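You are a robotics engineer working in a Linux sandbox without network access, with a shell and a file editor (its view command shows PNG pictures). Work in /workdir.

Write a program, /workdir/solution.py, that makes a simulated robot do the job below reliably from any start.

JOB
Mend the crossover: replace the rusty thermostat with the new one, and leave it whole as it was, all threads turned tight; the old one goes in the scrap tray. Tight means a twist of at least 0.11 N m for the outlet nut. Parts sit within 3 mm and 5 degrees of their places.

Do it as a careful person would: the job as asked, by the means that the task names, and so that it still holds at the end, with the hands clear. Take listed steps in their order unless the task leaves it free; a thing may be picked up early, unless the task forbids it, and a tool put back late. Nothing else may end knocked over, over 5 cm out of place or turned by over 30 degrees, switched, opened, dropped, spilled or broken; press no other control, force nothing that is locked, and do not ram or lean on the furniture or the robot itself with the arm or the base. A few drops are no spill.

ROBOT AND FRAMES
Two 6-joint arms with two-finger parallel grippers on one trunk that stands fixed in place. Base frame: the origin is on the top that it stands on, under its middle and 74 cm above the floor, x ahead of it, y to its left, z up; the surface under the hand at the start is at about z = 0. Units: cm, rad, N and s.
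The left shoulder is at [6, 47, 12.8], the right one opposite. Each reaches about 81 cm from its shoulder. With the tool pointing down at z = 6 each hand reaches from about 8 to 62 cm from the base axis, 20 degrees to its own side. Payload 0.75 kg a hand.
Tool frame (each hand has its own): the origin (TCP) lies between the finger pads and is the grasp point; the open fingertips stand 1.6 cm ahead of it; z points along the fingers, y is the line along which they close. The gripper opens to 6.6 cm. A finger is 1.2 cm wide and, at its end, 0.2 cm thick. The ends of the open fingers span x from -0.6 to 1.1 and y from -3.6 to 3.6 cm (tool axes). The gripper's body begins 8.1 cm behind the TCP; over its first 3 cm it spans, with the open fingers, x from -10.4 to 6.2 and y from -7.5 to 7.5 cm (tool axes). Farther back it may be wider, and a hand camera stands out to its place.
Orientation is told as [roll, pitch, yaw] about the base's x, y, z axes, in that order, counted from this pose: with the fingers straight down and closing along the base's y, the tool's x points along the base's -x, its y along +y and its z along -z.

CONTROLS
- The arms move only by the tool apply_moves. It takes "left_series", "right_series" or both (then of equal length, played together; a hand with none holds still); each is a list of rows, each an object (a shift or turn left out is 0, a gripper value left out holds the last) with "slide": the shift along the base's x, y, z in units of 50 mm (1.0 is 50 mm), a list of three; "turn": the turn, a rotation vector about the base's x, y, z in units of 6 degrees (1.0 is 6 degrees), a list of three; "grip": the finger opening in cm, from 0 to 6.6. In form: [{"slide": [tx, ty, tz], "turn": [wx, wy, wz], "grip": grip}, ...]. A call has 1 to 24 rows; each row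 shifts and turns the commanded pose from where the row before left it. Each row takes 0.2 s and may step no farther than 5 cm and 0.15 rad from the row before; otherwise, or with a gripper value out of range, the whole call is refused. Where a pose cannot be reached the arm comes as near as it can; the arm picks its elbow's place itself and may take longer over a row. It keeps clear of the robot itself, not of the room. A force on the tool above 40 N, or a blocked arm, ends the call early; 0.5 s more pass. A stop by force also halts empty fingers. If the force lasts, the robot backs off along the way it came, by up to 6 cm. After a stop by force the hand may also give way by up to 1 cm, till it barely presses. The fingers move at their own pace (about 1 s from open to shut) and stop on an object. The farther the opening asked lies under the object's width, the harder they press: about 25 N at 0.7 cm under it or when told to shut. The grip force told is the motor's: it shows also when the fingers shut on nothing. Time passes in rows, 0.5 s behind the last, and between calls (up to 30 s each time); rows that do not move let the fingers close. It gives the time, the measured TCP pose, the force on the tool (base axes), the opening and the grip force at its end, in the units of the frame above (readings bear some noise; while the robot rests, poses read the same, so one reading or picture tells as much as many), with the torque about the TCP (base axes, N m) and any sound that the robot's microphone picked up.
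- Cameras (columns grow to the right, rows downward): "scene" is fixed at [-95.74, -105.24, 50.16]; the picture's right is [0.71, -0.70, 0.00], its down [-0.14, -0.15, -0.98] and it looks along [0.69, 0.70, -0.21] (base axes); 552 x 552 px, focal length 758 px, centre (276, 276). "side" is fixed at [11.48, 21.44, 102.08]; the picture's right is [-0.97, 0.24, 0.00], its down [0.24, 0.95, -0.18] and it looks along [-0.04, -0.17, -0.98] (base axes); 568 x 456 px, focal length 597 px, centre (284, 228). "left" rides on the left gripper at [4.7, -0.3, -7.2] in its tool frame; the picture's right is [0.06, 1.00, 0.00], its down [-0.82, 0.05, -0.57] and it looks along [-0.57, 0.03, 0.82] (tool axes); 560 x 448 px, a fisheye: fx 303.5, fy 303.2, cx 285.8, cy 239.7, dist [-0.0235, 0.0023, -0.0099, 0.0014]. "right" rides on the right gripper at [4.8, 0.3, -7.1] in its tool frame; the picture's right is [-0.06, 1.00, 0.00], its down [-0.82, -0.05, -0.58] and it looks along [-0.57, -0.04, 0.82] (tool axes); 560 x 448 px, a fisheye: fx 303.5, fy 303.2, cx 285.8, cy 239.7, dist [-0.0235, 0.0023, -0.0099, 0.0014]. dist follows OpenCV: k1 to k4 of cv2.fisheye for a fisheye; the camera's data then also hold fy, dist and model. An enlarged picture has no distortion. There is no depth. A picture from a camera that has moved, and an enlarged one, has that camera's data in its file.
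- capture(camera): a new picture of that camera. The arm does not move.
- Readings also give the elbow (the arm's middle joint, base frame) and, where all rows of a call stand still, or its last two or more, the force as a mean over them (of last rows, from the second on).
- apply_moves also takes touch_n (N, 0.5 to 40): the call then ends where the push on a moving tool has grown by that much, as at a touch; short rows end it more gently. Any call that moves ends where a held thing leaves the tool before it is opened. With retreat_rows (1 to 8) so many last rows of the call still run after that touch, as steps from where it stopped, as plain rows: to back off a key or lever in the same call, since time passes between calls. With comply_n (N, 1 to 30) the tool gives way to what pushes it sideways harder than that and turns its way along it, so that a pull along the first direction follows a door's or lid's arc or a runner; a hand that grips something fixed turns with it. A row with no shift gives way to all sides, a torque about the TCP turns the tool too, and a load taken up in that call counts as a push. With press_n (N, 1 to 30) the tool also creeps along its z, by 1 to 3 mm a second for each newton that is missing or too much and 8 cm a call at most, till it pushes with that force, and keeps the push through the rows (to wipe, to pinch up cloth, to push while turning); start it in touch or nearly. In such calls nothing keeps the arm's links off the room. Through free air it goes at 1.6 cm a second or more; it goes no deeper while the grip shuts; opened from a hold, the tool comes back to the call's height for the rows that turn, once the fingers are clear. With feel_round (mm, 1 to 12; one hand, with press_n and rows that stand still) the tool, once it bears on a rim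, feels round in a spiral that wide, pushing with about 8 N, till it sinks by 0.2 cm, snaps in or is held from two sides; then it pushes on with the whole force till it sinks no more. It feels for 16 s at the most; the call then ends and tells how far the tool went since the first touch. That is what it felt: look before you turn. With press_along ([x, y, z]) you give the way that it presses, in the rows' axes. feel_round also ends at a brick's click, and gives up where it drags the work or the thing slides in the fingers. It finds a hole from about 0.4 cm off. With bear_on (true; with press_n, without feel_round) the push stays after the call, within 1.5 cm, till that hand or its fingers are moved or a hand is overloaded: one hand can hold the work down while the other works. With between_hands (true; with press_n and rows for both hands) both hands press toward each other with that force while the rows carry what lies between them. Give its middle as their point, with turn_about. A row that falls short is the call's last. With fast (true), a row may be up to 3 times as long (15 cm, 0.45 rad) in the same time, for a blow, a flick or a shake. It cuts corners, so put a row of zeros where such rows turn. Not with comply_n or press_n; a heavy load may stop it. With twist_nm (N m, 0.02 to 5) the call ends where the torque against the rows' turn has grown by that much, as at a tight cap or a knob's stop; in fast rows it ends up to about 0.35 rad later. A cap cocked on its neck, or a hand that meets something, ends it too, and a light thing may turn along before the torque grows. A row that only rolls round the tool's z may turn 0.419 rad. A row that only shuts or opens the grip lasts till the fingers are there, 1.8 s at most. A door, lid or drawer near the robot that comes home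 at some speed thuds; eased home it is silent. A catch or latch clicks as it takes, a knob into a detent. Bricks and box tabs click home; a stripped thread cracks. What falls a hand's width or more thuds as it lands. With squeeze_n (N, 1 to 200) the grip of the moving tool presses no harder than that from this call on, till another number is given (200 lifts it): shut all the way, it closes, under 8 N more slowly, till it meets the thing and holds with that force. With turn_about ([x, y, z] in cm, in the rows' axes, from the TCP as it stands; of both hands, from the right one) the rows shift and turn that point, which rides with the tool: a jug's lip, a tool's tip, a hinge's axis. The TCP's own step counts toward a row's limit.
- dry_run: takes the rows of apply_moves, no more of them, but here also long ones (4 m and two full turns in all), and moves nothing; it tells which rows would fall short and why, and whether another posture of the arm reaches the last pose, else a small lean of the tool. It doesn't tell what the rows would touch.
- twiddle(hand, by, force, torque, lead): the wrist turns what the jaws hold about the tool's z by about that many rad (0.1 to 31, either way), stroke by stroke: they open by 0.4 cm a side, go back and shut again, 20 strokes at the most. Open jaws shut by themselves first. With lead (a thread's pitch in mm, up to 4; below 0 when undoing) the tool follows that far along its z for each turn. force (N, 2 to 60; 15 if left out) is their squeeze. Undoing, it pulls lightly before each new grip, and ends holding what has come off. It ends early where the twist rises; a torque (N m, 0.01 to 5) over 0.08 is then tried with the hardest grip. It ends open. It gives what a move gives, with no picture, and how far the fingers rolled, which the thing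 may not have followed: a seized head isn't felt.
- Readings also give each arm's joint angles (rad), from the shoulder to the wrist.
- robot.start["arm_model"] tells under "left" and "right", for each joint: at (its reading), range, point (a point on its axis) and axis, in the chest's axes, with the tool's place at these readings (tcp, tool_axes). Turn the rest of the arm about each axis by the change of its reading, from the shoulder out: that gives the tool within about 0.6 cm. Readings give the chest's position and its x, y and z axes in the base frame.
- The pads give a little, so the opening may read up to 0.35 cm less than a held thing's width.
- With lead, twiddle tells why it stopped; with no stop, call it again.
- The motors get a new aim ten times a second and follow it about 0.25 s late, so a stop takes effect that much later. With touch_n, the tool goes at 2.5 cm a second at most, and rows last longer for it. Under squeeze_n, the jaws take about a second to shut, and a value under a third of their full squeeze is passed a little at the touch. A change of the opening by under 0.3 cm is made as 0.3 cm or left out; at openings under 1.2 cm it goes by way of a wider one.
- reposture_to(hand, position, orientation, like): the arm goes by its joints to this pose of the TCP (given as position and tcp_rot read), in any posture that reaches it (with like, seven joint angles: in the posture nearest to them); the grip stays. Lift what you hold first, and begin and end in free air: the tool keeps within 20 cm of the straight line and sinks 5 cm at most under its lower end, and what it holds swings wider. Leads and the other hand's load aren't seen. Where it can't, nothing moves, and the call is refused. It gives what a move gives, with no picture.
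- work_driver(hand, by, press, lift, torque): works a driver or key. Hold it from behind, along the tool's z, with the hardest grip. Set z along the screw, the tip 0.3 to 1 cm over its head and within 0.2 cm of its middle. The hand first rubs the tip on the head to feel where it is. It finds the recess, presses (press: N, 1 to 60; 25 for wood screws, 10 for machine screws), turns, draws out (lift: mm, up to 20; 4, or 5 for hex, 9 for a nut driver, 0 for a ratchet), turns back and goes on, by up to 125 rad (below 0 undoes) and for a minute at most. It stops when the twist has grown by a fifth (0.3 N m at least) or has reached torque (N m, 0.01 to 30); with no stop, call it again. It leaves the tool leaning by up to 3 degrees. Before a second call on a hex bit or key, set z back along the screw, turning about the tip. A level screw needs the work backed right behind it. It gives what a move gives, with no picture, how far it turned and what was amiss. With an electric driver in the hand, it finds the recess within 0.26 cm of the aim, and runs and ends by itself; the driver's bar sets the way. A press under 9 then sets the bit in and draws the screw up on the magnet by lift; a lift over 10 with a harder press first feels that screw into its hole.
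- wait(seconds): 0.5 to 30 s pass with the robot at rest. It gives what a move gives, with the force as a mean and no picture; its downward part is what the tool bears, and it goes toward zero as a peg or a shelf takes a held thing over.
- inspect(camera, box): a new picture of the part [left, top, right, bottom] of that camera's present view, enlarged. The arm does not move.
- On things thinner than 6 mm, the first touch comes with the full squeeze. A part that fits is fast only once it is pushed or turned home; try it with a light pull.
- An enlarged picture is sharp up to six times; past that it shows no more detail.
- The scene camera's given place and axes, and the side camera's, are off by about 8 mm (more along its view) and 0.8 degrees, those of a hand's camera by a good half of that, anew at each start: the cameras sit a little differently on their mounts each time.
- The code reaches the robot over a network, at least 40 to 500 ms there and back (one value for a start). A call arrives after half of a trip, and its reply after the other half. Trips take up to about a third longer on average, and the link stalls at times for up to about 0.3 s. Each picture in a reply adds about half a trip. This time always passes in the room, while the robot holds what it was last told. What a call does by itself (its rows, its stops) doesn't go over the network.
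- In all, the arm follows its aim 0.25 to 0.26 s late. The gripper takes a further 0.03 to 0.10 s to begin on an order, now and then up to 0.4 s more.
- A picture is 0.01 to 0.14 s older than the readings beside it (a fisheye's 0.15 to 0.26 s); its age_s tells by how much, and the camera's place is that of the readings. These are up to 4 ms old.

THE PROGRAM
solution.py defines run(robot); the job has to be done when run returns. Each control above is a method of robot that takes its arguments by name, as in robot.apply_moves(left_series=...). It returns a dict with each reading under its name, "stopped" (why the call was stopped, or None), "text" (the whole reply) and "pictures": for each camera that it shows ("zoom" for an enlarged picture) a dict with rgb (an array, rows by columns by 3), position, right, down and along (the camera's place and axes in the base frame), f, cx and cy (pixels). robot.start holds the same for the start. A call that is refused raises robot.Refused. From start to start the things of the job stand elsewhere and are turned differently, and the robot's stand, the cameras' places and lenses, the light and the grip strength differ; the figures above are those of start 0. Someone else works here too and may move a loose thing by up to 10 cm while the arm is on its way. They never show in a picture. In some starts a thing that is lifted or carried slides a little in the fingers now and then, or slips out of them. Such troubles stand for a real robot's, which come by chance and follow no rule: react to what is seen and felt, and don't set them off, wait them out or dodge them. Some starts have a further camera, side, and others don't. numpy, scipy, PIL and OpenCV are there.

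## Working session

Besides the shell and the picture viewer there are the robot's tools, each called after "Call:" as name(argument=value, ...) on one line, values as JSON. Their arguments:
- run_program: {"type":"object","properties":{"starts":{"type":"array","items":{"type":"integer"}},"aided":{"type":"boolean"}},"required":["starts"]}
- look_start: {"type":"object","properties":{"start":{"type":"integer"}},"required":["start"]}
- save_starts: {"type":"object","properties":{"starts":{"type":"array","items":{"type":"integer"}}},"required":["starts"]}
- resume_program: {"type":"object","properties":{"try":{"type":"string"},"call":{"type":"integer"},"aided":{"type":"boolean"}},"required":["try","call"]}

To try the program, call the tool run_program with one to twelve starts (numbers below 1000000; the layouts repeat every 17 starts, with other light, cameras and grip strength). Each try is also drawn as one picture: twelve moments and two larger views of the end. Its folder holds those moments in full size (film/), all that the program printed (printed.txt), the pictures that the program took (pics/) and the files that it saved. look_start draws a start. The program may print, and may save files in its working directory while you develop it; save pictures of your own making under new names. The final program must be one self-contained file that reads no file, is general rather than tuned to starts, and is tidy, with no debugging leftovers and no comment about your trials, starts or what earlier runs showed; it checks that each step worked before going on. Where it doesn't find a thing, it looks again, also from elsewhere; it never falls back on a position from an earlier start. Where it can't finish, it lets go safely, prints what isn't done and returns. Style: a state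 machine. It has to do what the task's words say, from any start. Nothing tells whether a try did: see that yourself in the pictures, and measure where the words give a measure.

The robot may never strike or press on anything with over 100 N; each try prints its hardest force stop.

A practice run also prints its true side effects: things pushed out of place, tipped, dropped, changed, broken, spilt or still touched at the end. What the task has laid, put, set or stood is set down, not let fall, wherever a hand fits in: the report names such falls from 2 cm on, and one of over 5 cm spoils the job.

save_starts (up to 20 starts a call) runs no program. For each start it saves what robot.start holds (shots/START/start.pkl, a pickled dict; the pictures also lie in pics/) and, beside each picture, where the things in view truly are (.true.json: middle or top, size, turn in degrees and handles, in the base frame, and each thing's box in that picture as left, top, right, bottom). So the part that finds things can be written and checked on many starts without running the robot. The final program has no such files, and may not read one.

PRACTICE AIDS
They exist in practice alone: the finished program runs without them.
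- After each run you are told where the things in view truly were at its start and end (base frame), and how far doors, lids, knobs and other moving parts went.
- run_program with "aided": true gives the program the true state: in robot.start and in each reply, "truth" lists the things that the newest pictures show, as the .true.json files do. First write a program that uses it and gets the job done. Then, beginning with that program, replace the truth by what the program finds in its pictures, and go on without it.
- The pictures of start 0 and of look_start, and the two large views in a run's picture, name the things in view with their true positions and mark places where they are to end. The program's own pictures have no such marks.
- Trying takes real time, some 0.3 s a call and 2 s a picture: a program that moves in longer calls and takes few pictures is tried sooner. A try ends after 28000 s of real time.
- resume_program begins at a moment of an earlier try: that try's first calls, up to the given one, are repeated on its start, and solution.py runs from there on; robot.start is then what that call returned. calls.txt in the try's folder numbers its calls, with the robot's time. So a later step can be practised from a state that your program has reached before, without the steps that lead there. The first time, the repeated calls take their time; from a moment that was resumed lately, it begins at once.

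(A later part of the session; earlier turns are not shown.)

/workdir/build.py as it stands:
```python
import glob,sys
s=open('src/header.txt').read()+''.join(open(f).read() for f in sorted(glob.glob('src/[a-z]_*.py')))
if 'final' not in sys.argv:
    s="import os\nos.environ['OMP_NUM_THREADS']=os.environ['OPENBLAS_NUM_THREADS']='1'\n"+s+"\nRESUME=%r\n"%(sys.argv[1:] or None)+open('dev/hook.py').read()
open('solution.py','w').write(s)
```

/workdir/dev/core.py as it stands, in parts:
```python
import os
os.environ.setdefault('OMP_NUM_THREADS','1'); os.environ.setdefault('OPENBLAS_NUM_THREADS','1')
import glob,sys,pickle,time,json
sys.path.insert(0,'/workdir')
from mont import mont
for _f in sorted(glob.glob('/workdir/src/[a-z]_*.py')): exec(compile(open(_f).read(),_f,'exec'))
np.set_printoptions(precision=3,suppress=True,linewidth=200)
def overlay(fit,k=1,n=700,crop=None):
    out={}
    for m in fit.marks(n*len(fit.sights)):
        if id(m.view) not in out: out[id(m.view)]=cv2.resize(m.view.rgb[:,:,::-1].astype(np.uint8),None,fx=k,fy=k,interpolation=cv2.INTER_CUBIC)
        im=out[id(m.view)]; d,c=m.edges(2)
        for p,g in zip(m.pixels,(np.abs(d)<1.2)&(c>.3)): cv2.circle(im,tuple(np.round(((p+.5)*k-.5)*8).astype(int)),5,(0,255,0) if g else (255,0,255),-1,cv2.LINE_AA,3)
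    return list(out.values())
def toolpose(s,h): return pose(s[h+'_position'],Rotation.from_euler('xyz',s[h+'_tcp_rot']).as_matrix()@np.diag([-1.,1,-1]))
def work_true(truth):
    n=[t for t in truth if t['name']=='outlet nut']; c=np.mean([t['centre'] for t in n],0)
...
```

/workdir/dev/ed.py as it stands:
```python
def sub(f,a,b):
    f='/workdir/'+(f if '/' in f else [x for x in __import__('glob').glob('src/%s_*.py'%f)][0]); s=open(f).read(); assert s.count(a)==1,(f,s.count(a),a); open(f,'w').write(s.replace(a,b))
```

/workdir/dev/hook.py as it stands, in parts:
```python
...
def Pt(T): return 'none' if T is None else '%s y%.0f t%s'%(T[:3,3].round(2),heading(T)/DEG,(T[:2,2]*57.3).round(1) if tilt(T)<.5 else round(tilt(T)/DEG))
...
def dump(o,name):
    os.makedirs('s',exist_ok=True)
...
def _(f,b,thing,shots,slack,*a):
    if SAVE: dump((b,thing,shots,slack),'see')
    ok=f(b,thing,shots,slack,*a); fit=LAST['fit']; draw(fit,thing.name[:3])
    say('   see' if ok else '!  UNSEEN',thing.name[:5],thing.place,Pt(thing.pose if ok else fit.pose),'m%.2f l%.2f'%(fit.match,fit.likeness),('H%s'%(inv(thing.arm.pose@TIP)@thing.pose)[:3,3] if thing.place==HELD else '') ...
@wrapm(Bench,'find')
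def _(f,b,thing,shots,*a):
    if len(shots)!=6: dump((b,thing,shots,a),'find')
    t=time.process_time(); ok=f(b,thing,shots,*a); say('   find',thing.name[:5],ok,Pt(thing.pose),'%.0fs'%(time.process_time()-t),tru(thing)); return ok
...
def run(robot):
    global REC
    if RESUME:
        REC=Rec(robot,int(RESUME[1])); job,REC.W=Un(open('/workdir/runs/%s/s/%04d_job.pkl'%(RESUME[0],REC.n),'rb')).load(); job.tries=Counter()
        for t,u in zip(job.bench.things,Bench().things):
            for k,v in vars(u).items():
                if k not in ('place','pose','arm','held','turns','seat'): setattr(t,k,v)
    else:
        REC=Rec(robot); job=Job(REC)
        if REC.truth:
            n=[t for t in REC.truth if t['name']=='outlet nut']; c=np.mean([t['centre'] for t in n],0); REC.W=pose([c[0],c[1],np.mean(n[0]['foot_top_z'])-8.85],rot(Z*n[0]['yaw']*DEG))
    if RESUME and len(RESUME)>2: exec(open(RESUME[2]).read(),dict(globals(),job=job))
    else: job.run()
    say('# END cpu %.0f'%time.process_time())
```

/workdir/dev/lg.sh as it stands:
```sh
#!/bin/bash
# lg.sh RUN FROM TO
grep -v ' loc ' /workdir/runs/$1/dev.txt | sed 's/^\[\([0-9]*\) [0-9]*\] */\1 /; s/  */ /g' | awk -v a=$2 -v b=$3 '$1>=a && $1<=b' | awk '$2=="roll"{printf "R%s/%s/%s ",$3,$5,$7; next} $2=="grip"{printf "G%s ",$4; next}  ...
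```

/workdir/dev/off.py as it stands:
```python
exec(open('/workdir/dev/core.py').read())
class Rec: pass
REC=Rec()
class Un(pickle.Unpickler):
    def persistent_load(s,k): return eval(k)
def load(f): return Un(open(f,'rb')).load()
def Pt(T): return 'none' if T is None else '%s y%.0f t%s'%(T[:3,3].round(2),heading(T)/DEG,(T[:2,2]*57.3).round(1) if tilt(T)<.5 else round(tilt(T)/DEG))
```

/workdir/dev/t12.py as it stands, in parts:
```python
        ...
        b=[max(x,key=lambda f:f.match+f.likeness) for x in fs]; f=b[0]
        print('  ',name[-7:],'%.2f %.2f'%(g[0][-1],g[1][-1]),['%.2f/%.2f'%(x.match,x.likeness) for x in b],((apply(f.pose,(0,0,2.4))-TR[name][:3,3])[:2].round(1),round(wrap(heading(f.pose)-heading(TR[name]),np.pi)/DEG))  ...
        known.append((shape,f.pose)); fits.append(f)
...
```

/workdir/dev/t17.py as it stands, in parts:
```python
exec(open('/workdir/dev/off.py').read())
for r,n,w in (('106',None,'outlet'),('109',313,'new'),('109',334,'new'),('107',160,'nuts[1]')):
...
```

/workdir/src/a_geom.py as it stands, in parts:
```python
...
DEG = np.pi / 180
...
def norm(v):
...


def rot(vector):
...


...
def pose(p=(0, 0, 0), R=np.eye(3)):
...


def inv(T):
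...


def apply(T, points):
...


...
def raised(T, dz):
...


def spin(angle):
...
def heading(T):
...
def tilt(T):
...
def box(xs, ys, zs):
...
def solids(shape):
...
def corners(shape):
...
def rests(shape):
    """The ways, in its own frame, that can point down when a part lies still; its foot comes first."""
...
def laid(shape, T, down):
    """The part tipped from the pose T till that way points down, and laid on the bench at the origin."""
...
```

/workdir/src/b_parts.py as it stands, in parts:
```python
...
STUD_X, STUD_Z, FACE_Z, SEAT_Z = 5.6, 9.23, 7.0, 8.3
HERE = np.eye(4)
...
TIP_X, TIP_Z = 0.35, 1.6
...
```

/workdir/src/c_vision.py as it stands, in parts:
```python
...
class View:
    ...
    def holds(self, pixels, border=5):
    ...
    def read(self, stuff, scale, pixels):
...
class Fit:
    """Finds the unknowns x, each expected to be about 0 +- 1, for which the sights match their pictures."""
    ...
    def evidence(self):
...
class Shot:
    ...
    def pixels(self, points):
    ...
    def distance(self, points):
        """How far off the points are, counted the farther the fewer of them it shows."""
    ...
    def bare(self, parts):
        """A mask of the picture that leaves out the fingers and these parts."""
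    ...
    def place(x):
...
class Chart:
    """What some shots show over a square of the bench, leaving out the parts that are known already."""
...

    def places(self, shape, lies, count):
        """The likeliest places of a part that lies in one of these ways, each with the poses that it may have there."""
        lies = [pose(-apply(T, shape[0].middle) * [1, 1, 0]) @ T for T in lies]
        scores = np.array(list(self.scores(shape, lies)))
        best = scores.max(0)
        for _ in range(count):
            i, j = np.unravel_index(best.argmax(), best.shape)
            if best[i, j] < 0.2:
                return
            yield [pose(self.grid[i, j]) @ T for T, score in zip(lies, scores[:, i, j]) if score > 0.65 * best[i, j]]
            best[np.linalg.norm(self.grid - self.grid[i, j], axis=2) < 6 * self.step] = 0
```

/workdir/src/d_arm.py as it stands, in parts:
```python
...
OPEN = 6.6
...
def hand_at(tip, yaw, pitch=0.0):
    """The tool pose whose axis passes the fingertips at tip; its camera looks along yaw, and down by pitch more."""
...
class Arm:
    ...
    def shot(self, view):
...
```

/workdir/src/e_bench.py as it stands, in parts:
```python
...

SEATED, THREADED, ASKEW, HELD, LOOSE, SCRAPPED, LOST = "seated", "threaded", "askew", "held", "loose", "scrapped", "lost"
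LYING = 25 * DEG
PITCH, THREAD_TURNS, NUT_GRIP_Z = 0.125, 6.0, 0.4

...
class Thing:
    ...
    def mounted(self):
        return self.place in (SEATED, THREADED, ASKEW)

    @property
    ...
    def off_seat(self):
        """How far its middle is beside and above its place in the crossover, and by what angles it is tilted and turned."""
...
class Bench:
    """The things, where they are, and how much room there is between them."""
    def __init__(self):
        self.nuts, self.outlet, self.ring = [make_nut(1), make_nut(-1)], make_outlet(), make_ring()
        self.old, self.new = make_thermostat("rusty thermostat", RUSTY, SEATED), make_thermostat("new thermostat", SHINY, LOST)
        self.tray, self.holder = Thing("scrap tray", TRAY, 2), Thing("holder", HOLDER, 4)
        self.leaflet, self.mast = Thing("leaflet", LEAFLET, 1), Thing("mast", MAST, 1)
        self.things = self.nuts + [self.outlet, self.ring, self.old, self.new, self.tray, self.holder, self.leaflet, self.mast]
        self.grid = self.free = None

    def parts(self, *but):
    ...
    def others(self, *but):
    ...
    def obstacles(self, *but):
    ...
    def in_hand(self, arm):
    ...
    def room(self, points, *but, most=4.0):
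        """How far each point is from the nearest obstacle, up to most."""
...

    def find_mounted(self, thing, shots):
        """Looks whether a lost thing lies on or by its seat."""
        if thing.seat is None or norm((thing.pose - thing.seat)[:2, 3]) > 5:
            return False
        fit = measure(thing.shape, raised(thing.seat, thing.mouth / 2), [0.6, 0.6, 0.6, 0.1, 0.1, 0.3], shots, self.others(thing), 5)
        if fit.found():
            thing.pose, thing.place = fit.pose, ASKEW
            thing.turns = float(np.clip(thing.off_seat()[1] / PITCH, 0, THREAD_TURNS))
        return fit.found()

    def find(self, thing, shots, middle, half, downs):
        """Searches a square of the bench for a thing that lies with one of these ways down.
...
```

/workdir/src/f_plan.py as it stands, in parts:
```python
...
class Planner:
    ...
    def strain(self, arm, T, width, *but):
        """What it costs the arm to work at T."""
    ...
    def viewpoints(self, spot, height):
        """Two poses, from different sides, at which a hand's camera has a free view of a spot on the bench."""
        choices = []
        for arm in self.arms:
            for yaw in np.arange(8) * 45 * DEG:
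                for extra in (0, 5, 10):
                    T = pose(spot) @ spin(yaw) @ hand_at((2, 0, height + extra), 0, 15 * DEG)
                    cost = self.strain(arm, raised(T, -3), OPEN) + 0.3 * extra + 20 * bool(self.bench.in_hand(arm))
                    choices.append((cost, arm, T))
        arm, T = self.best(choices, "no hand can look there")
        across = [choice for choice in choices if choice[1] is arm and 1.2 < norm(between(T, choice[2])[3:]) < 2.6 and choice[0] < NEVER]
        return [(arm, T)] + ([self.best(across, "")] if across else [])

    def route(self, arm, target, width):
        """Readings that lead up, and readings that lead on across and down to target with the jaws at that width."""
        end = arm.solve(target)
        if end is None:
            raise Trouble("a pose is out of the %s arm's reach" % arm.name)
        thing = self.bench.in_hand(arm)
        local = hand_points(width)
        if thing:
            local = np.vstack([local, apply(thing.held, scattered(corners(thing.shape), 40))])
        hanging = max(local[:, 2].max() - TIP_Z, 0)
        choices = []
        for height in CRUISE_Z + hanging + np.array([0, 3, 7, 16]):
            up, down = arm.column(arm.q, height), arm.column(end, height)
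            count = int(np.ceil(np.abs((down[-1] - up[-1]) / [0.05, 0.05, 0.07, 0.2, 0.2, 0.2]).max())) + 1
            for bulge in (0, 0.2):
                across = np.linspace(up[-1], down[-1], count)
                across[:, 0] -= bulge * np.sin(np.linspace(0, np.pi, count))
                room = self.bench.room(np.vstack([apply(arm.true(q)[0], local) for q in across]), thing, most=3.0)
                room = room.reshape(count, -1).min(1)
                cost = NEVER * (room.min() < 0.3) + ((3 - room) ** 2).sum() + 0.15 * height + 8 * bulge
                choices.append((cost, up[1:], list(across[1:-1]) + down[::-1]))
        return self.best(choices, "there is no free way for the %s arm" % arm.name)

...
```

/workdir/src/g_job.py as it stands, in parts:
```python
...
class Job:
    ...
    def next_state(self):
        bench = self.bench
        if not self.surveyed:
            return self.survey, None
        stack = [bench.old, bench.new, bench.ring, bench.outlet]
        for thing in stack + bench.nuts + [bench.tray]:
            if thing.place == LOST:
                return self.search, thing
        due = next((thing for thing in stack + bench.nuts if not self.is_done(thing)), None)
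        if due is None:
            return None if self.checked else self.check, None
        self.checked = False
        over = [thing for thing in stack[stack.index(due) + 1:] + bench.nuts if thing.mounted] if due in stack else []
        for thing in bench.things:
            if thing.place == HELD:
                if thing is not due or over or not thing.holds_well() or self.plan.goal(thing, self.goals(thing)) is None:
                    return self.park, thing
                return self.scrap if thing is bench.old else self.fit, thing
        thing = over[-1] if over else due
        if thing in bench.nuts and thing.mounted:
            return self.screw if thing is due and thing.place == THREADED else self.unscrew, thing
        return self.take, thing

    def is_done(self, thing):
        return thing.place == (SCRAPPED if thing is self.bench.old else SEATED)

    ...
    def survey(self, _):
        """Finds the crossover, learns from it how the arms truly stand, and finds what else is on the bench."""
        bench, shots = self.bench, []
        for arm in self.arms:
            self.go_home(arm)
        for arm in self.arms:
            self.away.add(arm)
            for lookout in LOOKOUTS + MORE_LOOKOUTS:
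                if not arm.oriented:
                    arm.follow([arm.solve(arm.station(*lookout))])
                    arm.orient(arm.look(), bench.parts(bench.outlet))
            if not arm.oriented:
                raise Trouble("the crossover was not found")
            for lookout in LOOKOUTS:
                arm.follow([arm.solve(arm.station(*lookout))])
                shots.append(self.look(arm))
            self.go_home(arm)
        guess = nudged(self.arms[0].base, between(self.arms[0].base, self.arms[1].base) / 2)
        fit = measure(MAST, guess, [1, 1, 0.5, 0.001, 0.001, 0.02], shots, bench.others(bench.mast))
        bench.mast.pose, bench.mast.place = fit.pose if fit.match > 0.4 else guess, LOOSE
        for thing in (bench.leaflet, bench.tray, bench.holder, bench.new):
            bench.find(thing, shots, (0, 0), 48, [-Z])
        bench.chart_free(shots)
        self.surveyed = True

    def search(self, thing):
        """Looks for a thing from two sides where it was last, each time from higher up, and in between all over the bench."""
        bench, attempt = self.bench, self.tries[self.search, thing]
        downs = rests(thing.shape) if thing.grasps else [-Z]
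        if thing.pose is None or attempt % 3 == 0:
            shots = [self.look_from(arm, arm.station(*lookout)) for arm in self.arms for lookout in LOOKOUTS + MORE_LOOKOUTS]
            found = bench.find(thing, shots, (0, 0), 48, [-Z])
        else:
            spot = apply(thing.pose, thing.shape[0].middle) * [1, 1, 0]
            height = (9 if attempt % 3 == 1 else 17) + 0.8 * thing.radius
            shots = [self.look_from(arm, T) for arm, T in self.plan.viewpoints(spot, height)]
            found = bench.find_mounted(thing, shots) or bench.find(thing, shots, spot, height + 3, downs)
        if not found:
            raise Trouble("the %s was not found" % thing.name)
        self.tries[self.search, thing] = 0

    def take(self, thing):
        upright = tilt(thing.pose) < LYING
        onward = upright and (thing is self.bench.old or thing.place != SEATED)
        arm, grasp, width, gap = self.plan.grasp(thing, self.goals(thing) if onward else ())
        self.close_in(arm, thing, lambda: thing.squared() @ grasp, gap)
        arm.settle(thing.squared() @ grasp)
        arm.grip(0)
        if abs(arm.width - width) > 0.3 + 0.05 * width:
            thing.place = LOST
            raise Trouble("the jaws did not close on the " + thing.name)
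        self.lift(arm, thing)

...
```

```bash
cd /workdir && python3 - <<'E'
exec(open('dev/ed.py').read())
s=open('src/c_vision.py').read()
a=s.index('    def places(self')
s=s[:a]+'''    def places(self, shape, lies, count, possible=1.0):
        """The likeliest places of a part that lies in one of these ways, each with the poses that it may have there."""
        lies = [pose(-apply(T, shape[0].middle) * [1, 1, 0]) @ T for T in lies]
        scores = np.array(list(self.scores(shape, lies)), np.float32) * possible
        best = scores.max(0)
        for _ in range(count):
            i, j = np.unravel_index(best.argmax(), best.shape)
            if best[i, j] < 0.2:
                return
            yield [pose(self.grid[i, j]) @ lies[k] for k in np.argsort(-scores[:, i, j])[:20] if scores[k, i, j] > 0.65 * best[i, j]]
            best[np.linalg.norm(self.grid - self.grid[i, j], axis=2) < 6 * self.step] = 0
'''
open('src/c_vision.py','w').write(s)
s=open('src/e_bench.py').read()
a=s.index('    def find_mounted(self')
s=s[:a]+'''    def find(self, thing, shots, middle, half, fallen=False):
        """Searches a square of the bench for a thing. One that may have fallen can lie in any way, and on other things.

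        Returns whether it was found; if not, its pose is the best guess.
        """
        step, fits = float(np.clip(thing.radius / 6, 0.3, 1.5)), []
        count = 12 if thing.radius < 10 else 36
        slack = [step, step, 0.5] + [0.15 if fallen else 0.02] * 2 + [2 / count]
        for guesses in self.guesses(thing, shots, middle, half, step, count, fallen):
            near = sorted(shots, key=lambda shot: shot.distance(apply(guesses[0], corners(thing.shape))))[:3]
            fit = max((measure(thing.shape, guess, slack, near, self.others(thing), seeds=1) for guess in guesses),
                      key=lambda fit: fit.evidence() * (1 - 0.06 * tilt(fit.pose)))
            turns = np.arange(6 * fallen) / 6 * 2 * np.pi / thing.folds
            fits.append(max([fit] + [measure(thing.shape, fit.pose @ spin(turn), slack, near, self.others(thing)) for turn in turns],
                            key=Fit.evidence))
            if fits[-1].found() and fits[-1].match > 0.7:
                break
        found = [fit for fit in fits if fit.found()]
        if fits:
            thing.pose = max(found or fits[:1], key=Fit.evidence).pose
        if thing is self.ring and tilt(thing.pose) > np.pi / 2:
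            thing.pose = thing.pose @ pose(Z, rot(X * np.pi))
        thing.place = self.place_of(thing) if found else LOST
        return bool(found)

    def guesses(self, thing, shots, middle, half, step, count, fallen):
        """Groups of poses that the colours in the shots suggest. Bright metal on the crossover's face has to be tried out."""
        misleading = (thing.shape[0].stuff, "paper")
        known = [([solid for solid in solids(shape) if solid.stuff in misleading or not fallen and solid.stuff not in ("wood", "red")], T)
                 for shape, T in self.obstacles(thing)]
        chart = Chart(shots, known, middle, half, step)
        lies, possible = [], []
        for level in LEVELS if fallen else [0]:
            under = chart.grid.reshape(-1, 3) + (level - 0.3) * Z
            borne = self.room(under, thing) < thing.radius / 2 if level else np.ones(len(under), bool)
            for down in (rests(thing.shape) if fallen else [-Z]) * bool(borne.any()):
                for k in range(count // thing.folds if abs(down[2]) > 0.99 else count):
                    lies.append(raised(spin(2 * np.pi * k / count) @ laid(thing.shape, HERE, down), level))
                    possible.append(borne.reshape(chart.grid.shape[:2]))
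        if fallen and norm(middle[:2] - thing.seat[:2, 3]) < 6:
            yield [raised(thing.seat, height) for height in np.arange(0, thing.clear, 0.7)]
        yield from chart.places(thing.shape, lies, 3, np.array(possible))
        if fallen and thing is self.new and norm(middle[:2]) < 10:
            yield [pose(point) @ spin(heading(thing.pose)) for point in box(np.arange(-5, 5.1, 1.25), np.arange(-3, 3.1, 1.2), [FACE_Z])]

    def place_of(self, thing):
        """What the pose at which a thing was found means for the job."""
        middle = apply(thing.pose, thing.waist[0] * Z)
        if thing is self.old and self.tray.place != LOST and (np.abs(apply(inv(self.tray.pose), middle)) < (7, 6, 4)).all():
            return SCRAPPED
        if thing.seat is None or norm(middle[:2]) > 8 or middle[2] < 6:
            return LOOSE
        aside, above, tilted, _ = thing.off_seat()
        thing.turns = float(np.clip(above / PITCH, 0, THREAD_TURNS))
        return ASKEW if aside < 0.4 and tilted < 15 * DEG else ASTRAY
'''
open('src/e_bench.py','w').write(s)
sub('e','''SEATED, THREADED, ASKEW, HELD, LOOSE, SCRAPPED, LOST = "seated", "threaded", "askew", "held", "loose", "scrapped", "lost"
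LYING = 25 * DEG
''','''SEATED, THREADED = "home in its place", "on its thread, but not tight"
ASKEW, ASTRAY = "at its place, but not home", "elsewhere on top of the crossover"
HELD, LOOSE, SCRAPPED, LOST = "in a hand", "on the bench", "in the scrap tray", "not found"
LEVELS = (0, 1, 2, 3.2, 5.3, FACE_Z, SEAT_Z)
LYING = 25 * DEG
''')
sub('e','(SEATED, THREADED, ASKEW)\n','(SEATED, THREADED, ASKEW, ASTRAY)\n')
sub('g','bench.find(thing, shots, (0, 0), 48, [-Z])\n        bench.chart','bench.find(thing, shots, 0 * Z, 48)\n        bench.chart')
sub('g','''        downs = rests(thing.shape) if thing.grasps else [-Z]
''','')
sub('g','bench.find(thing, shots, (0, 0), 48, [-Z])','bench.find(thing, shots, 0 * Z, 48)')
sub('g','bench.find_mounted(thing, shots) or bench.find(thing, shots, spot, height + 3, downs)','bench.find(thing, shots, spot, height + 3, fallen=thing.seat is not None)')
sub('g','''        bench = self.bench
        notes = ["the rusty thermostat is not in the scrap tray"] * (not self.is_done(bench.old))
        notes += ["the %s is not in its place" % thing.name for thing in (bench.new, bench.ring, bench.outlet) if not self.is_done(thing)]
        notes += ["an outlet nut is not tight" for nut in bench.nuts if not self.is_done(nut)]
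        return notes or ["the mended crossover could not be checked"]
''','''        notes = ["the %s is still %s" % (thing.name, thing.place) for thing in self.bench.things
                 if thing.seat is not None and not self.is_done(thing)]
        return notes or ["the mended crossover could not be checked"]
''')
sub('dev/hook.py','thing.name[:5],thing.place,','thing.name[:5],SHORT[thing.place],')
sub('dev/hook.py','LAST={}','LAST={}; SHORT={eval(k):k.lower() for k in "SEATED THREADED ASKEW ASTRAY HELD LOOSE SCRAPPED LOST".split()}')
sub('dev/hook.py','def _(f,b,thing,shots,*a):\n    if len(shots)!=6: dump((b,thing,shots,a)','def _(f,b,thing,shots,*a,fallen=False):\n    a=a+(fallen,)\n    if len(shots)!=6: dump((b,thing,shots,a)')
E
cat > dev/t18.py <<'E'
exec(open('/workdir/dev/off.py').read())
import resource
_m=measure; FF=[]
def measure(*a,**k):
    FF.append(_m(*a,**k)); return FF[-1]
ims=[]
for f in sys.argv[1:]:
    b,t,shots,a=load(f); FF.clear()
    for x in b.things:
        if ' ' not in x.place: x.place=eval(x.place.upper())
    t0=time.time(); ok=b.find(t,shots,np.array(a[0]),a[1],True if not isinstance(a[2],bool) else a[2])
    F=min(FF,key=lambda f:norm(f.pose-t.pose),default=None)
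    print(f[5:],np.round(a[0]),ok,t.place,Pt(t.pose),F and '%.2f %.2f'%(F.match,F.likeness),len(FF),'%.0fs'%(time.time()-t0),resource.getrusage(0).ru_maxrss//1000)
    ims+=(overlay(F) if F else [s.view.rgb[:,:,::-1].astype(np.uint8) for s in shots])[:2]
for i,im in enumerate(ims): cv2.imwrite('/workdir/v/f%02d.png'%i,im)
E
rm -f v/f??.png; ls runs/025_start*/s/*find.pkl runs/027_start1*/s/*find.pkl | tr '\n' ' '; python3 dev/t18.py runs/025_start7/s/00*find.pkl runs/025_start7/s/03[56]*find.pkl runs/025_start2/s/0{310,400}_find.pkl runs/027_start109/s/0394_find.pkl
```

```text
runs/025_start2/s/0310_find.pkl runs/025_start2/s/0315_find.pkl runs/025_start2/s/0328_find.pkl runs/025_start2/s/0335_find.pkl runs/025_start2/s/0400_find.pkl runs/025_start2/s/0404_find.pkl runs/025_start7/s/0031_find.pkl runs/025_start7/s/0342_find.pkl runs/025_start7/s/0346_find.pkl runs/025_start7/s/0358_find.pkl runs/025_start7/s/0363_find.pkl runs/025_start7/s/0375_find.pkl runs/025_start9/s/0261_find.pkl runs/025_start9/s/0267_find.pkl runs/027_start109/s/0031_find.pkl runs/027_start109/s/0394_find.pkl runs/027_start109/s/0404_find.pkl runs/027_start109/s/0414_find.pkl runs/027_start109/s/0424_find.pkl 025_start7/s/0031_find.pkl [13. 12.  0.] True on the bench [12.64  9.39  0.98] y166 t60 0.76 0.68 26 6s 203
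025_start7/s/0358_find.pkl [-5. -3.  0.] True elsewhere on top of the crossover [-3.35  0.71  6.89] y178 t[-0.3 -1. ] 0.75 0.94 36 10s 280
025_start7/s/0363_find.pkl [-13.  -3.   0.] True elsewhere on top of the crossover [-3.34  0.69  6.87] y177 t[ 0.1 -0.5] 0.83 1.04 26 6s 362
025_start2/s/0310_find.pkl [-0. -0.  0.] True at its place, but not home [ 0.01 -0.05  4.62] y-0 t[0.  0.5] 0.74 0.92 10 3s 362
025_start2/s/0400_find.pkl [-30.  -4.   0.] True in the scrap tray [-29.62  -3.88   0.51] y179 t[0. 0.] 0.72 0.87 26 6s 362
027_start109/s/0394_find.pkl [-3. 15.  0.] True on the bench [-4.27 13.75  0.96] y-71 t60 0.70 0.78 78 16s 362
```

```bash
cd /workdir && python3 - <<'E'
exec(open('dev/ed.py').read())
sub('g','''        stack = [bench.old, bench.new, bench.ring, bench.outlet]
        for thing in stack + bench.nuts + [bench.tray]:
            if thing.place == LOST:
                return self.search, thing
        due = next((thing for thing in stack + bench.nuts if not self.is_done(thing)), None)
''','''        if bench.lost():
            return self.search, bench.lost()[0]
        due, stack = self.due(), bench.stack
''')
sub('g','''        if thing in bench.nuts and thing.mounted:''','''        if thing in bench.nuts and thing.place in (SEATED, THREADED, ASKEW):''')
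sub('g','''    def is_done(self''','''    def due(self):
        """The first thing that is not yet where it has to end."""
        return next((thing for thing in self.bench.stack + self.bench.nuts if not self.is_done(thing)), None)

    def is_done(self''')
sub('g','''for thing in self.bench.things
                 if thing.seat is not None and not self.is_done(thing)]''','''
                 for thing in self.bench.stack + self.bench.nuts if not self.is_done(thing)]''')
sub('g','''        upright = tilt(thing.pose) < LYING
        onward = upright and (thing is self.bench.old or thing.place != SEATED)
''','''        onward = thing is self.due() and tilt(thing.pose) < LYING
''')
sub('g','''            height = (9 if attempt % 3 == 1 else 17) + 0.8 * thing.radius
''','''            height = (9 if attempt % 3 == 1 and norm(spot) > 15 else 16) + 0.6 * thing.radius
''')
sub('e','''        self.things = self.nuts + [self.outlet, self.ring, self.old, self.new, self.tray, self.holder, self.leaflet, self.mast]
        self.grid = self.free = None
''','''        self.stack = [self.old, self.new, self.ring, self.outlet]
        self.things = self.nuts + self.stack + [self.tray, self.holder, self.leaflet, self.mast]
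        self.grid = self.free = None

    def lost(self):
        return [thing for thing in self.stack + self.nuts + [self.tray] if thing.place == LOST]
''')
sub('f','''                for extra in (0, 5, 10):
                    T = pose(spot) @ spin(yaw) @ hand_at((2, 0, height + extra), 0, 15 * DEG)
                    cost = self.strain(arm, raised(T, -3), OPEN) + 0.3 * extra + 20 * bool(self.bench.in_hand(arm))
''','''                for back, extra in ((0, 0), (0, 5), (0, 10), (10, 0)):
                    T = pose(spot) @ spin(yaw) @ hand_at((2 - back, 0, height + extra), 0, 15 * DEG)
                    cost = self.strain(arm, raised(T, -3), OPEN) + 0.3 * (back + extra) + 20 * bool(self.bench.in_hand(arm))
''')
sub('f','''        hanging = max(local[:, 2].max() - TIP_Z, 0)
''','''        hanging = max(local[:, 2].max() - TIP_Z, 0) + 7 * bool(self.bench.lost())
''')
sub('dev/hook.py','''        for t,u in zip(job.bench.things,Bench().things):
''','''        for t,u in zip(sorted(job.bench.things,key=lambda t:t.name),sorted(Bench().things,key=lambda t:t.name)):
''')
E
python3 build.py; rm -rf runs/027_start1{02,03,05,08,16,18}
```

```text
(no output)
```

Call:
run_program(starts=[102,103,106,109,111,116,118], aided=true)

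```text
start 102: the program ran to its end; ended at 290 s after 113 calls; force stops 3, the hardest at 49 N; side effects: none; picture: runs/028_start102/film.png
truly, at the start (base frame, cm): new thermostat middle [5.1, -14.9, 1.8], turned 15.0 degrees; water outlet middle [20.5, -2.5, 10.8], turned -92.0 degrees; outlet nut middle [20.1, 3.1, 8.3], turned -92.0 degrees; outlet nut middle [19.7, -8.1, 8.3], turned -92.0 degrees; scrap top [17.5, 26.6, -0.2], turned -92.0 degrees; thermostat leaflet middle [47.2, -6.9, 12.7], turned -102.0 degrees; scrap tray middle [17.5, 26.6, 1.1], turned -92.0 degrees; thermostat holder middle [14.4, -29.3, 1.0], turned -92.0 degrees
truly, at the end (base frame, cm): new thermostat middle [5.1, -14.9, 1.8], turned 15.0 degrees; water outlet middle [20.5, -2.5, 10.8], turned -92.0 degrees; outlet nut middle [20.1, 3.1, 8.3], turned -92.0 degrees; outlet nut middle [19.7, -8.1, 8.3], turned -92.0 degrees; scrap top [17.5, 26.6, -0.2], turned -92.0 degrees; thermostat holder middle [14.4, -29.3, 1.0], turned -92.0 degrees; scrap tray middle [17.5, 26.6, 1.1], turned -92.0 degrees; thermostat leaflet middle [47.2, -6.9, 12.7], turned -102.0 degrees
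search: stopped in row 24 (right hand): the force on the tool passed its limit at 40 N (the readings are from after the stop); the commanded pose is now the measured one
search: no hand can look there
search: the new thermostat was not found
search: stopped in row 3 (right hand): the force on the tool passed its limit at 46 N (the readings are from after the stop); the commanded pose is now the measured one
search: no hand can look there
search: the new thermostat was not found
search: stopped in row 5 (right hand): the force on the tool passed its limit at 49 N (the readings are from after the stop); the commanded pose is now the measured one
Not done: the rusty thermostat is still home in its place; the new thermostat is still not found.

start 103: the program ran to its end; ended at 1158 s after 694 calls; force stops 0; side effects: none; picture: runs/028_start103/film.png
truly, at the start (base frame, cm): new thermostat middle [25.1, -34.3, 2.3], turned 67.0 degrees; water outlet middle [15.8, -4.6, 11.3], turned -92.0 degrees; outlet nut middle [15.4, 1.0, 8.8], turned -92.0 degrees; outlet nut middle [15.1, -10.2, 8.8], turned -92.0 degrees; scrap top [12.6, 24.5, 0.3], turned -92.0 degrees; thermostat leaflet middle [36.1, -4.0, 13.2], turned -91.0 degrees; thermostat holder middle [10.0, -31.4, 1.5], turned -92.0 degrees; scrap tray middle [12.6, 24.5, 1.6], turned -92.0 degrees
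truly, at the end (base frame, cm): new thermostat middle [15.3, -4.5, 6.5], turned -89.0 degrees; outlet seal middle [15.3, -4.6, 7.3], turned -81.0 degrees; water outlet middle [15.8, -4.6, 11.3], turned -91.0 degrees; outlet nut middle [-4.4, 14.2, 0.5], turned -90.0 degrees; outlet nut middle [15.1, -10.2, 8.8], turned 135.0 degrees; rusty thermostat middle [12.6, 24.4, 2.7], turned -90.0 degrees; scrap top [12.6, 24.5, 0.3], turned -92.0 degrees; thermostat holder middle [10.0, -31.4, 1.5], turned -92.0 degrees; scrap tray middle [12.6, 24.5, 1.6], turned -92.0 degrees; thermostat leaflet middle [36.1, -4.0, 13.2], turned -91.0 degrees
take: no hand can get at the outlet nut
take: no hand can get at the outlet nut
take: no hand can get at the outlet nut
take: no hand can get at the outlet nut
take: no hand can get at the outlet nut
take: no hand can get at the outlet nut
take: no hand can get at the outlet nut
Not done: the outlet nut is still on the bench.

start 106: the program ran to its end; ended at 1482 s after 833 calls; force stops 1, the hardest at 40 N; side effects: none; picture: runs/028_start106/film.png
truly, at the start (base frame, cm): new thermostat middle [17.9, -17.6, 1.5], turned -25.0 degrees; water outlet middle [16.5, 0.4, 10.4], turned -76.0 degrees; outlet nut middle [14.7, 5.7, 8.0], turned -76.0 degrees; outlet nut middle [17.3, -5.2, 8.0], turned -76.0 degrees; scrap top [5.8, 27.6, -0.5], turned -76.0 degrees; thermostat leaflet middle [43.0, 17.8, 12.4], turned -69.0 degrees; thermostat holder middle [17.9, -27.0, 0.7], turned -76.0 degrees; scrap tray middle [5.8, 27.6, 0.8], turned -76.0 degrees
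truly, at the end (base frame, cm): new thermostat middle [16.0, 0.3, 5.7], turned 103.0 degrees; water outlet middle [16.5, 0.3, 10.4], turned -77.0 degrees; outlet nut middle [14.7, 5.7, 8.0], turned -22.0 degrees; outlet nut middle [17.3, -5.2, 8.0], turned -146.0 degrees; rusty thermostat middle [5.8, 27.5, 1.9], turned -76.0 degrees; scrap top [5.8, 27.6, -0.5], turned -76.0 degrees; thermostat holder middle [17.9, -27.0, 0.7], turned -76.0 degrees; thermostat leaflet middle [43.0, 17.8, 12.4], turned -69.0 degrees; scrap tray middle [5.8, 27.6, 0.8], turned -76.0 degrees
park: the spots for the outlet nut were taken
fit: stopped in row 6 (left hand): the force on the tool passed its limit at 40 N (the readings are from after the stop); the commanded pose is now the measured one
Done: the new thermostat is in, both nuts are tight, the old one is in the scrap tray.

start 109: the program ran to its end; ended at 998 s after 475 calls; force stops 0; side effects: none; picture: runs/028_start109/film.png
truly, at the start (base frame, cm): new thermostat middle [27.7, -18.8, 1.9], turned 71.0 degrees; water outlet middle [17.9, -5.3, 11.0], turned -95.0 degrees; outlet nut middle [17.8, 0.3, 8.5], turned -95.0 degrees; outlet nut middle [16.9, -10.8, 8.5], turned -95.0 degrees; scrap top [16.3, 24.0, 0.1], turned -95.0 degrees; thermostat leaflet middle [45.0, -9.4, 12.9], turned -104.0 degrees; thermostat holder middle [10.7, -31.8, 1.3], turned -95.0 degrees; scrap tray middle [16.3, 24.0, 1.4], turned -95.0 degrees
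truly, at the end (base frame, cm): new thermostat middle [17.4, -5.3, 6.3], turned 84.0 degrees; outlet seal middle [17.3, -5.2, 7.0], turned 85.0 degrees; water outlet middle [17.9, -5.2, 11.0], turned -95.0 degrees; outlet nut middle [31.4, 6.6, 0.2], turned 55.0 degrees; outlet nut middle [28.9, -10.3, 0.2], turned -154.0 degrees; rusty thermostat middle [16.3, 24.1, 2.5], turned -93.0 degrees; scrap top [16.3, 23.9, 0.1], turned -95.0 degrees; thermostat holder middle [10.7, -31.8, 1.3], turned -95.0 degrees; scrap tray middle [16.3, 23.9, 1.4], turned -95.0 degrees; thermostat leaflet middle [45.0, -9.4, 12.9], turned -104.0 degrees
take: no hand can get at the outlet nut
take: no hand can get at the outlet nut
take: no hand can get at the outlet nut
take: no hand can get at the outlet nut
take: no hand can get at the outlet nut
take: no hand can get at the outlet nut
take: no hand can get at the outlet nut
Not done: the outlet nut is still on the bench; the outlet nut is still on the bench.

start 111: the program ran to its end; ended at 1327 s after 670 calls; force stops 0; side effects: none; picture: runs/028_start111/film.png
truly, at the start (base frame, cm): new thermostat middle [20.8, 36.2, 2.0], turned -159.0 degrees; water outlet middle [8.7, 3.1, 11.0], turned 98.0 degrees; outlet nut middle [10.1, -2.3, 8.5], turned 98.0 degrees; outlet nut middle [8.5, 8.7, 8.5], turned 98.0 degrees; scrap top [16.7, -25.1, 0.0], turned 98.0 degrees; scrap tray middle [16.7, -25.1, 1.3], turned 98.0 degrees; thermostat holder middle [10.1, 30.6, 1.2], turned 98.0 degrees
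truly, at the end (base frame, cm): new thermostat middle [9.3, 3.2, 6.2], turned -81.0 degrees; water outlet middle [8.7, 3.1, 11.0], turned 97.0 degrees; outlet nut middle [10.1, -2.3, 8.5], turned 90.0 degrees; outlet nut middle [8.5, 8.7, 8.5], turned 151.0 degrees; rusty thermostat middle [16.7, -24.9, 2.4], turned 99.0 degrees; scrap top [16.7, -25.0, 0.0], turned 98.0 degrees; scrap tray middle [16.7, -25.0, 1.3], turned 98.0 degrees; thermostat holder middle [10.1, 30.6, 1.2], turned 98.0 degrees
Done: the new thermostat is in, both nuts are tight, the old one is in the scrap tray.

start 116: the program ran to its end; ended at 1222 s after 732 calls; force stops 0; side effects: none; picture: runs/028_start116/film.png
truly, at the start (base frame, cm): new thermostat middle [30.1, 19.2, 1.9], turned -130.0 degrees; water outlet middle [16.6, 8.4, 10.9], turned 83.0 degrees; outlet nut middle [16.5, 2.8, 8.4], turned 83.0 degrees; outlet nut middle [17.8, 13.9, 8.4], turned 83.0 degrees; scrap top [17.2, -20.8, -0.1], turned 83.0 degrees; thermostat holder middle [24.7, 34.7, 1.1], turned 83.0 degrees; scrap tray middle [17.2, -20.8, 1.2], turned 83.0 degrees
truly, at the end (base frame, cm): new thermostat middle [17.2, 8.3, 6.1], turned -97.0 degrees; water outlet middle [16.6, 8.4, 10.9], turned 83.0 degrees; outlet nut middle [16.5, 2.8, 8.4], turned 12.0 degrees; outlet nut middle [17.8, 13.9, 8.4], turned 132.0 degrees; rusty thermostat middle [17.3, -20.6, 2.3], turned 85.0 degrees; scrap top [17.2, -20.8, -0.1], turned 83.0 degrees; thermostat holder middle [24.7, 34.7, 1.1], turned 83.0 degrees; scrap tray middle [17.2, -20.8, 1.2], turned 83.0 degrees
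take: the water outlet is not where it was
fit: the nut has not caught its thread
Done: the new thermostat is in, both nuts are tight, the old one is in the scrap tray.

start 118: the program ran to its end; ended at 519 s after 250 calls; force stops 0; side effects: ts seal is still touched; picture: runs/028_start118/film.png
truly, at the start (base frame, cm): new thermostat middle [18.0, 27.7, 1.9], turned -87.0 degrees; water outlet middle [12.5, -0.6, 11.0], turned 99.0 degrees; outlet nut middle [14.0, -6.0, 8.5], turned 99.0 degrees; outlet nut middle [12.2, 5.0, 8.5], turned 99.0 degrees; scrap top [21.1, -28.6, 0.0], turned 99.0 degrees; thermostat holder middle [22.4, 20.5, 1.2], turned 136.0 degrees; scrap tray middle [21.1, -28.6, 1.3], turned 99.0 degrees
truly, at the end (base frame, cm): new thermostat middle [18.0, 27.7, 1.9], turned -87.0 degrees; outlet seal middle [13.0, -0.4, 10.2], turned 101.0 degrees; water outlet middle [25.3, 2.7, 4.0], turned 69.0 degrees; outlet nut middle [2.7, -16.1, 0.2], turned 101.0 degrees; outlet nut middle [21.3, 9.9, 0.2], turned -21.0 degrees; rusty thermostat middle [13.1, -0.5, 6.2], turned 99.0 degrees; scrap top [21.1, -28.6, 0.0], turned 99.0 degrees; thermostat holder middle [22.4, 20.5, 1.2], turned 136.0 degrees; scrap tray middle [21.1, -28.6, 1.3], turned 99.0 degrees; thermostat leaflet middle [-20.1, 2.7, 12.9], turned 98.0 degrees
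search: the new thermostat was not found
park: there is no free way for the left arm
park: there is no free way for the left arm
park: there is no free way for the left arm
park: there is no free way for the left arm
park: there is no free way for the left arm
park: there is no free way for the left arm
park: there is no free way for the left arm
finish: there is no free way for the left arm
finish: there is no free way for the left arm
finish: there is no free way for the left arm
Not done: the rusty thermostat is still home in its place; the new thermostat is still on the bench; the seal ring is still in a hand; the water outlet is still on the bench; the outlet nut is still on the bench; the outlet nut is still on the bench.
```

```bash
cd /workdir; dev/lg.sh 028_start102 0 50 170 | head -16; grep -B6 -A4 '!STOP' runs/028_start106/dev.txt | cut -c1-170; grep -B3 'were taken' runs/028_start106/dev.txt | cut -c1-170;  grep -h 'anchor' runs/028_start*/dev.txt | wc -l; grep -h 'anchor' runs/028_start*/dev.txt | head -5
```

```text
4 # survey 1 cpu 1
26 find leafl True [ 3.46 27.6 0.42] y-9 t[ 0.5 -1.6] 1s | T (3.4 27.4 -0.0) y-10 t0
26 find scrap True [-29.02 -3.51 -0.21] y-0 t[-0.6 -0.2] 1s | T (-29.0 -3.4 -0.0) y0 t0
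26 find holde True [27.31 -4.72 -0.41] y-0 t[-0.9 1.3] 1s | T (27.0 -4.6 -0.0) y0 t0
26 find new t False [28.94 45.32 -0.21] y122 t[-0.1 0.1] 3s | T (12.9 -14.4 -0.0) y107 t0
26 # search new thermostat 1 cpu 12
28 !STOP apply_moves stopped in row 24 (right hand): the force on the tool passed its limit at 40 N (the readings are from after the stop); the commanded pose is now the 
28 !TEXT stops so far: 1, the hardest at 40 N
28 !TROUBLE Trouble('stopped in row 24 (right hand): the force on the tool passed its limit at 40 N (the readings are from after the stop); the commanded pose is now the 
29 !TEXT stops so far: 1, the hardest at 40 N
30 !TEXT stops so far: 1, the hardest at 40 N
30 # search new thermostat 2 cpu 13
30 !TROUBLE Trouble('no hand can look there') ['search', 'viewpoints', 'best']
30 # search new thermostat 3 cpu 14
31 !TEXT stops so far: 1, the hardest at 40 N
32 !TEXT stops so far: 1, the hardest at 40 N
[563 1069] # fit outlet nut 1 cpu 52
[568 1083]       loc l 1 tip [-5.55 -0.01 11.22] d [-0.03  0.    0.08] [-0.  -0.1  0. ]
[568 1083]    see outle held [-5.56 -0.1  10.67] y90 t[-0.1  2.7] m0.80 l0.92 H[0.05 0.01 0.56] | T (-5.6 -0.0 10.6) y59 t4
[571 1087]       loc l 1 tip [-5.48  0.08 10.52] d [-0.01  0.02  0.  ] [-0. -0.  0.]
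[571 1087]    see outle held [-5.48  0.02  9.95] y90 t[0.1 1.1] m0.85 l0.96 H[0.05 0.01 0.57] | T (-5.5 0.1 9.9) y59 t2
[571 1087]       align 0 [0.12 0.02 1.65]
[572 1090] !STOP apply_moves stopped in row 6 (left hand): the force on the tool passed its limit at 40 N (the readings are from after the stop); the commanded pose is no
[572 1090] !TEXT stops so far: 1, the hardest at 40 N
[572 1090] !TROUBLE Trouble('stopped in row 6 (left hand): the force on the tool passed its limit at 40 N (the readings are from after the stop); the commanded pose is no
[573 1091] !TEXT stops so far: 1, the hardest at 40 N
[574 1092] !TEXT stops so far: 1, the hardest at 40 N
[202 396]    see outle held [16.12 13.04  4.53] y29 t[0.3 0. ] m0.95 l0.88 H[-0.3  -0.05  0.77] | T (16.1 13.1 4.8) y-1 t5
[204 403]       loc r 1 tip [23.94  6.35  5.38] d [-0.11  0.08 -0.03] [0.  0.1 0.1]
[204 403]    see outle held [23.9   6.12  4.6 ] y29 t[-0.1 -0.1] m0.93 l0.87 H[-0.29 -0.05  0.76] | T (23.9 6.1 4.9) y-1 t5
[204 403] !TROUBLE Trouble('the spots for the outlet nut were taken') ['park']
4
[2 2] !anchor moved [-0.06  0.12  0.51]
[372 683] !anchor moved [-0.11 -0.02  0.12]
[541 1031] !anchor moved [ 0.13 -0.07  0.  ]
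[587 1014] !anchor moved [-0.15 -0.03  0.  ]
```

View /workdir/runs/028_start102/film.png

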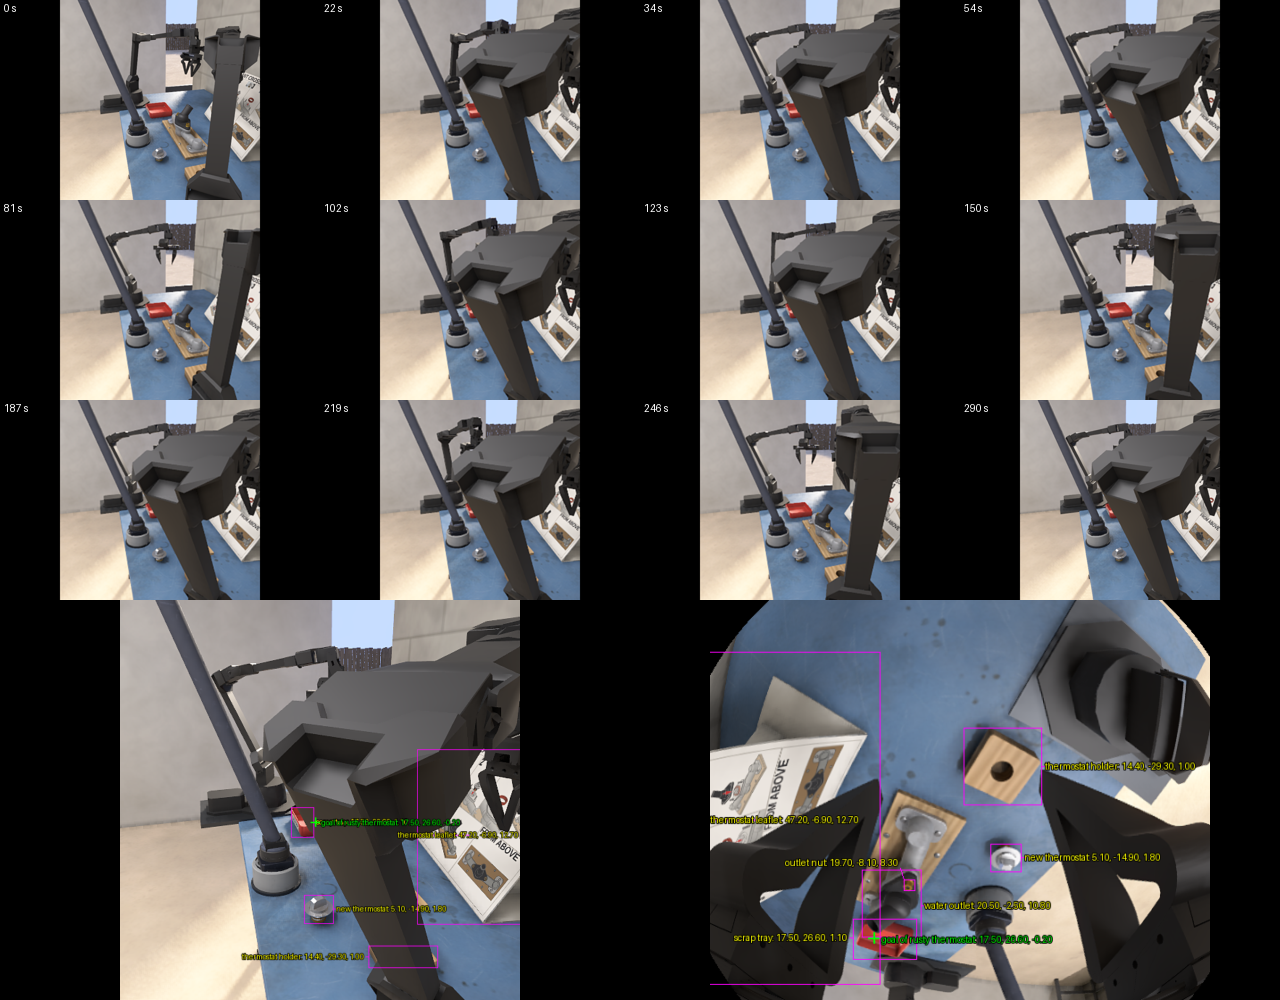

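```bash
cd /workdir && ls runs/028_start102/s/ | tr '\n' ' '; cat > dev/t19.py <<'E'
exec(open('/workdir/dev/off.py').read())
b,t,shots,a=load(sys.argv[1]); P=np.array(eval(sys.argv[2]),float)
ims=[]
known = [([solid for solid in solids(shape) if solid.stuff not in ("wood", "red")], T) for shape, T in b.obstacles(t)]
for s in shots:
    px=s.pixels(P[None]+2.5*Z)[0]
    if not s.view.holds(px[None])[0]: continue
    m=s.bare(known); c=lambda im:cv2.resize(cv2.getRectSubPix(im.astype(np.uint8),(100,100),tuple(px)),None,fx=1.6,fy=1.6)
    ims.append(np.vstack([c(s.view.rgb[:,:,::-1]),c(np.dstack([s.view.stuff['bench'],s.view.stuff['metal'],1-m])*255)]))
cv2.imwrite('/workdir/v/a.png',np.hstack(ims[:9]))
for g in b.guesses(t,shots,np.array(a[0]),a[1],.45,12,a[2]): print(Pt(g[0]),len(g))
E
python3 dev/t19.py $(ls runs/028_start102/s/*find.pkl | head -1) 12.9,-14.4,0
```

```text
0004_job.pkl 0026_job.pkl 0030_job.pkl 0066_find.pkl 0066_job.pkl 0070_job.pkl 0105_find.pkl 0105_job.pkl 0109_job.pkl [45.6 45.6  0. ] y60 t[0. 0.] 6
[-45.75  15.9    0.  ] y0 t[0. 0.] 6
[-33.6  -12.45   0.  ] y150 t[0. 0.] 6
```

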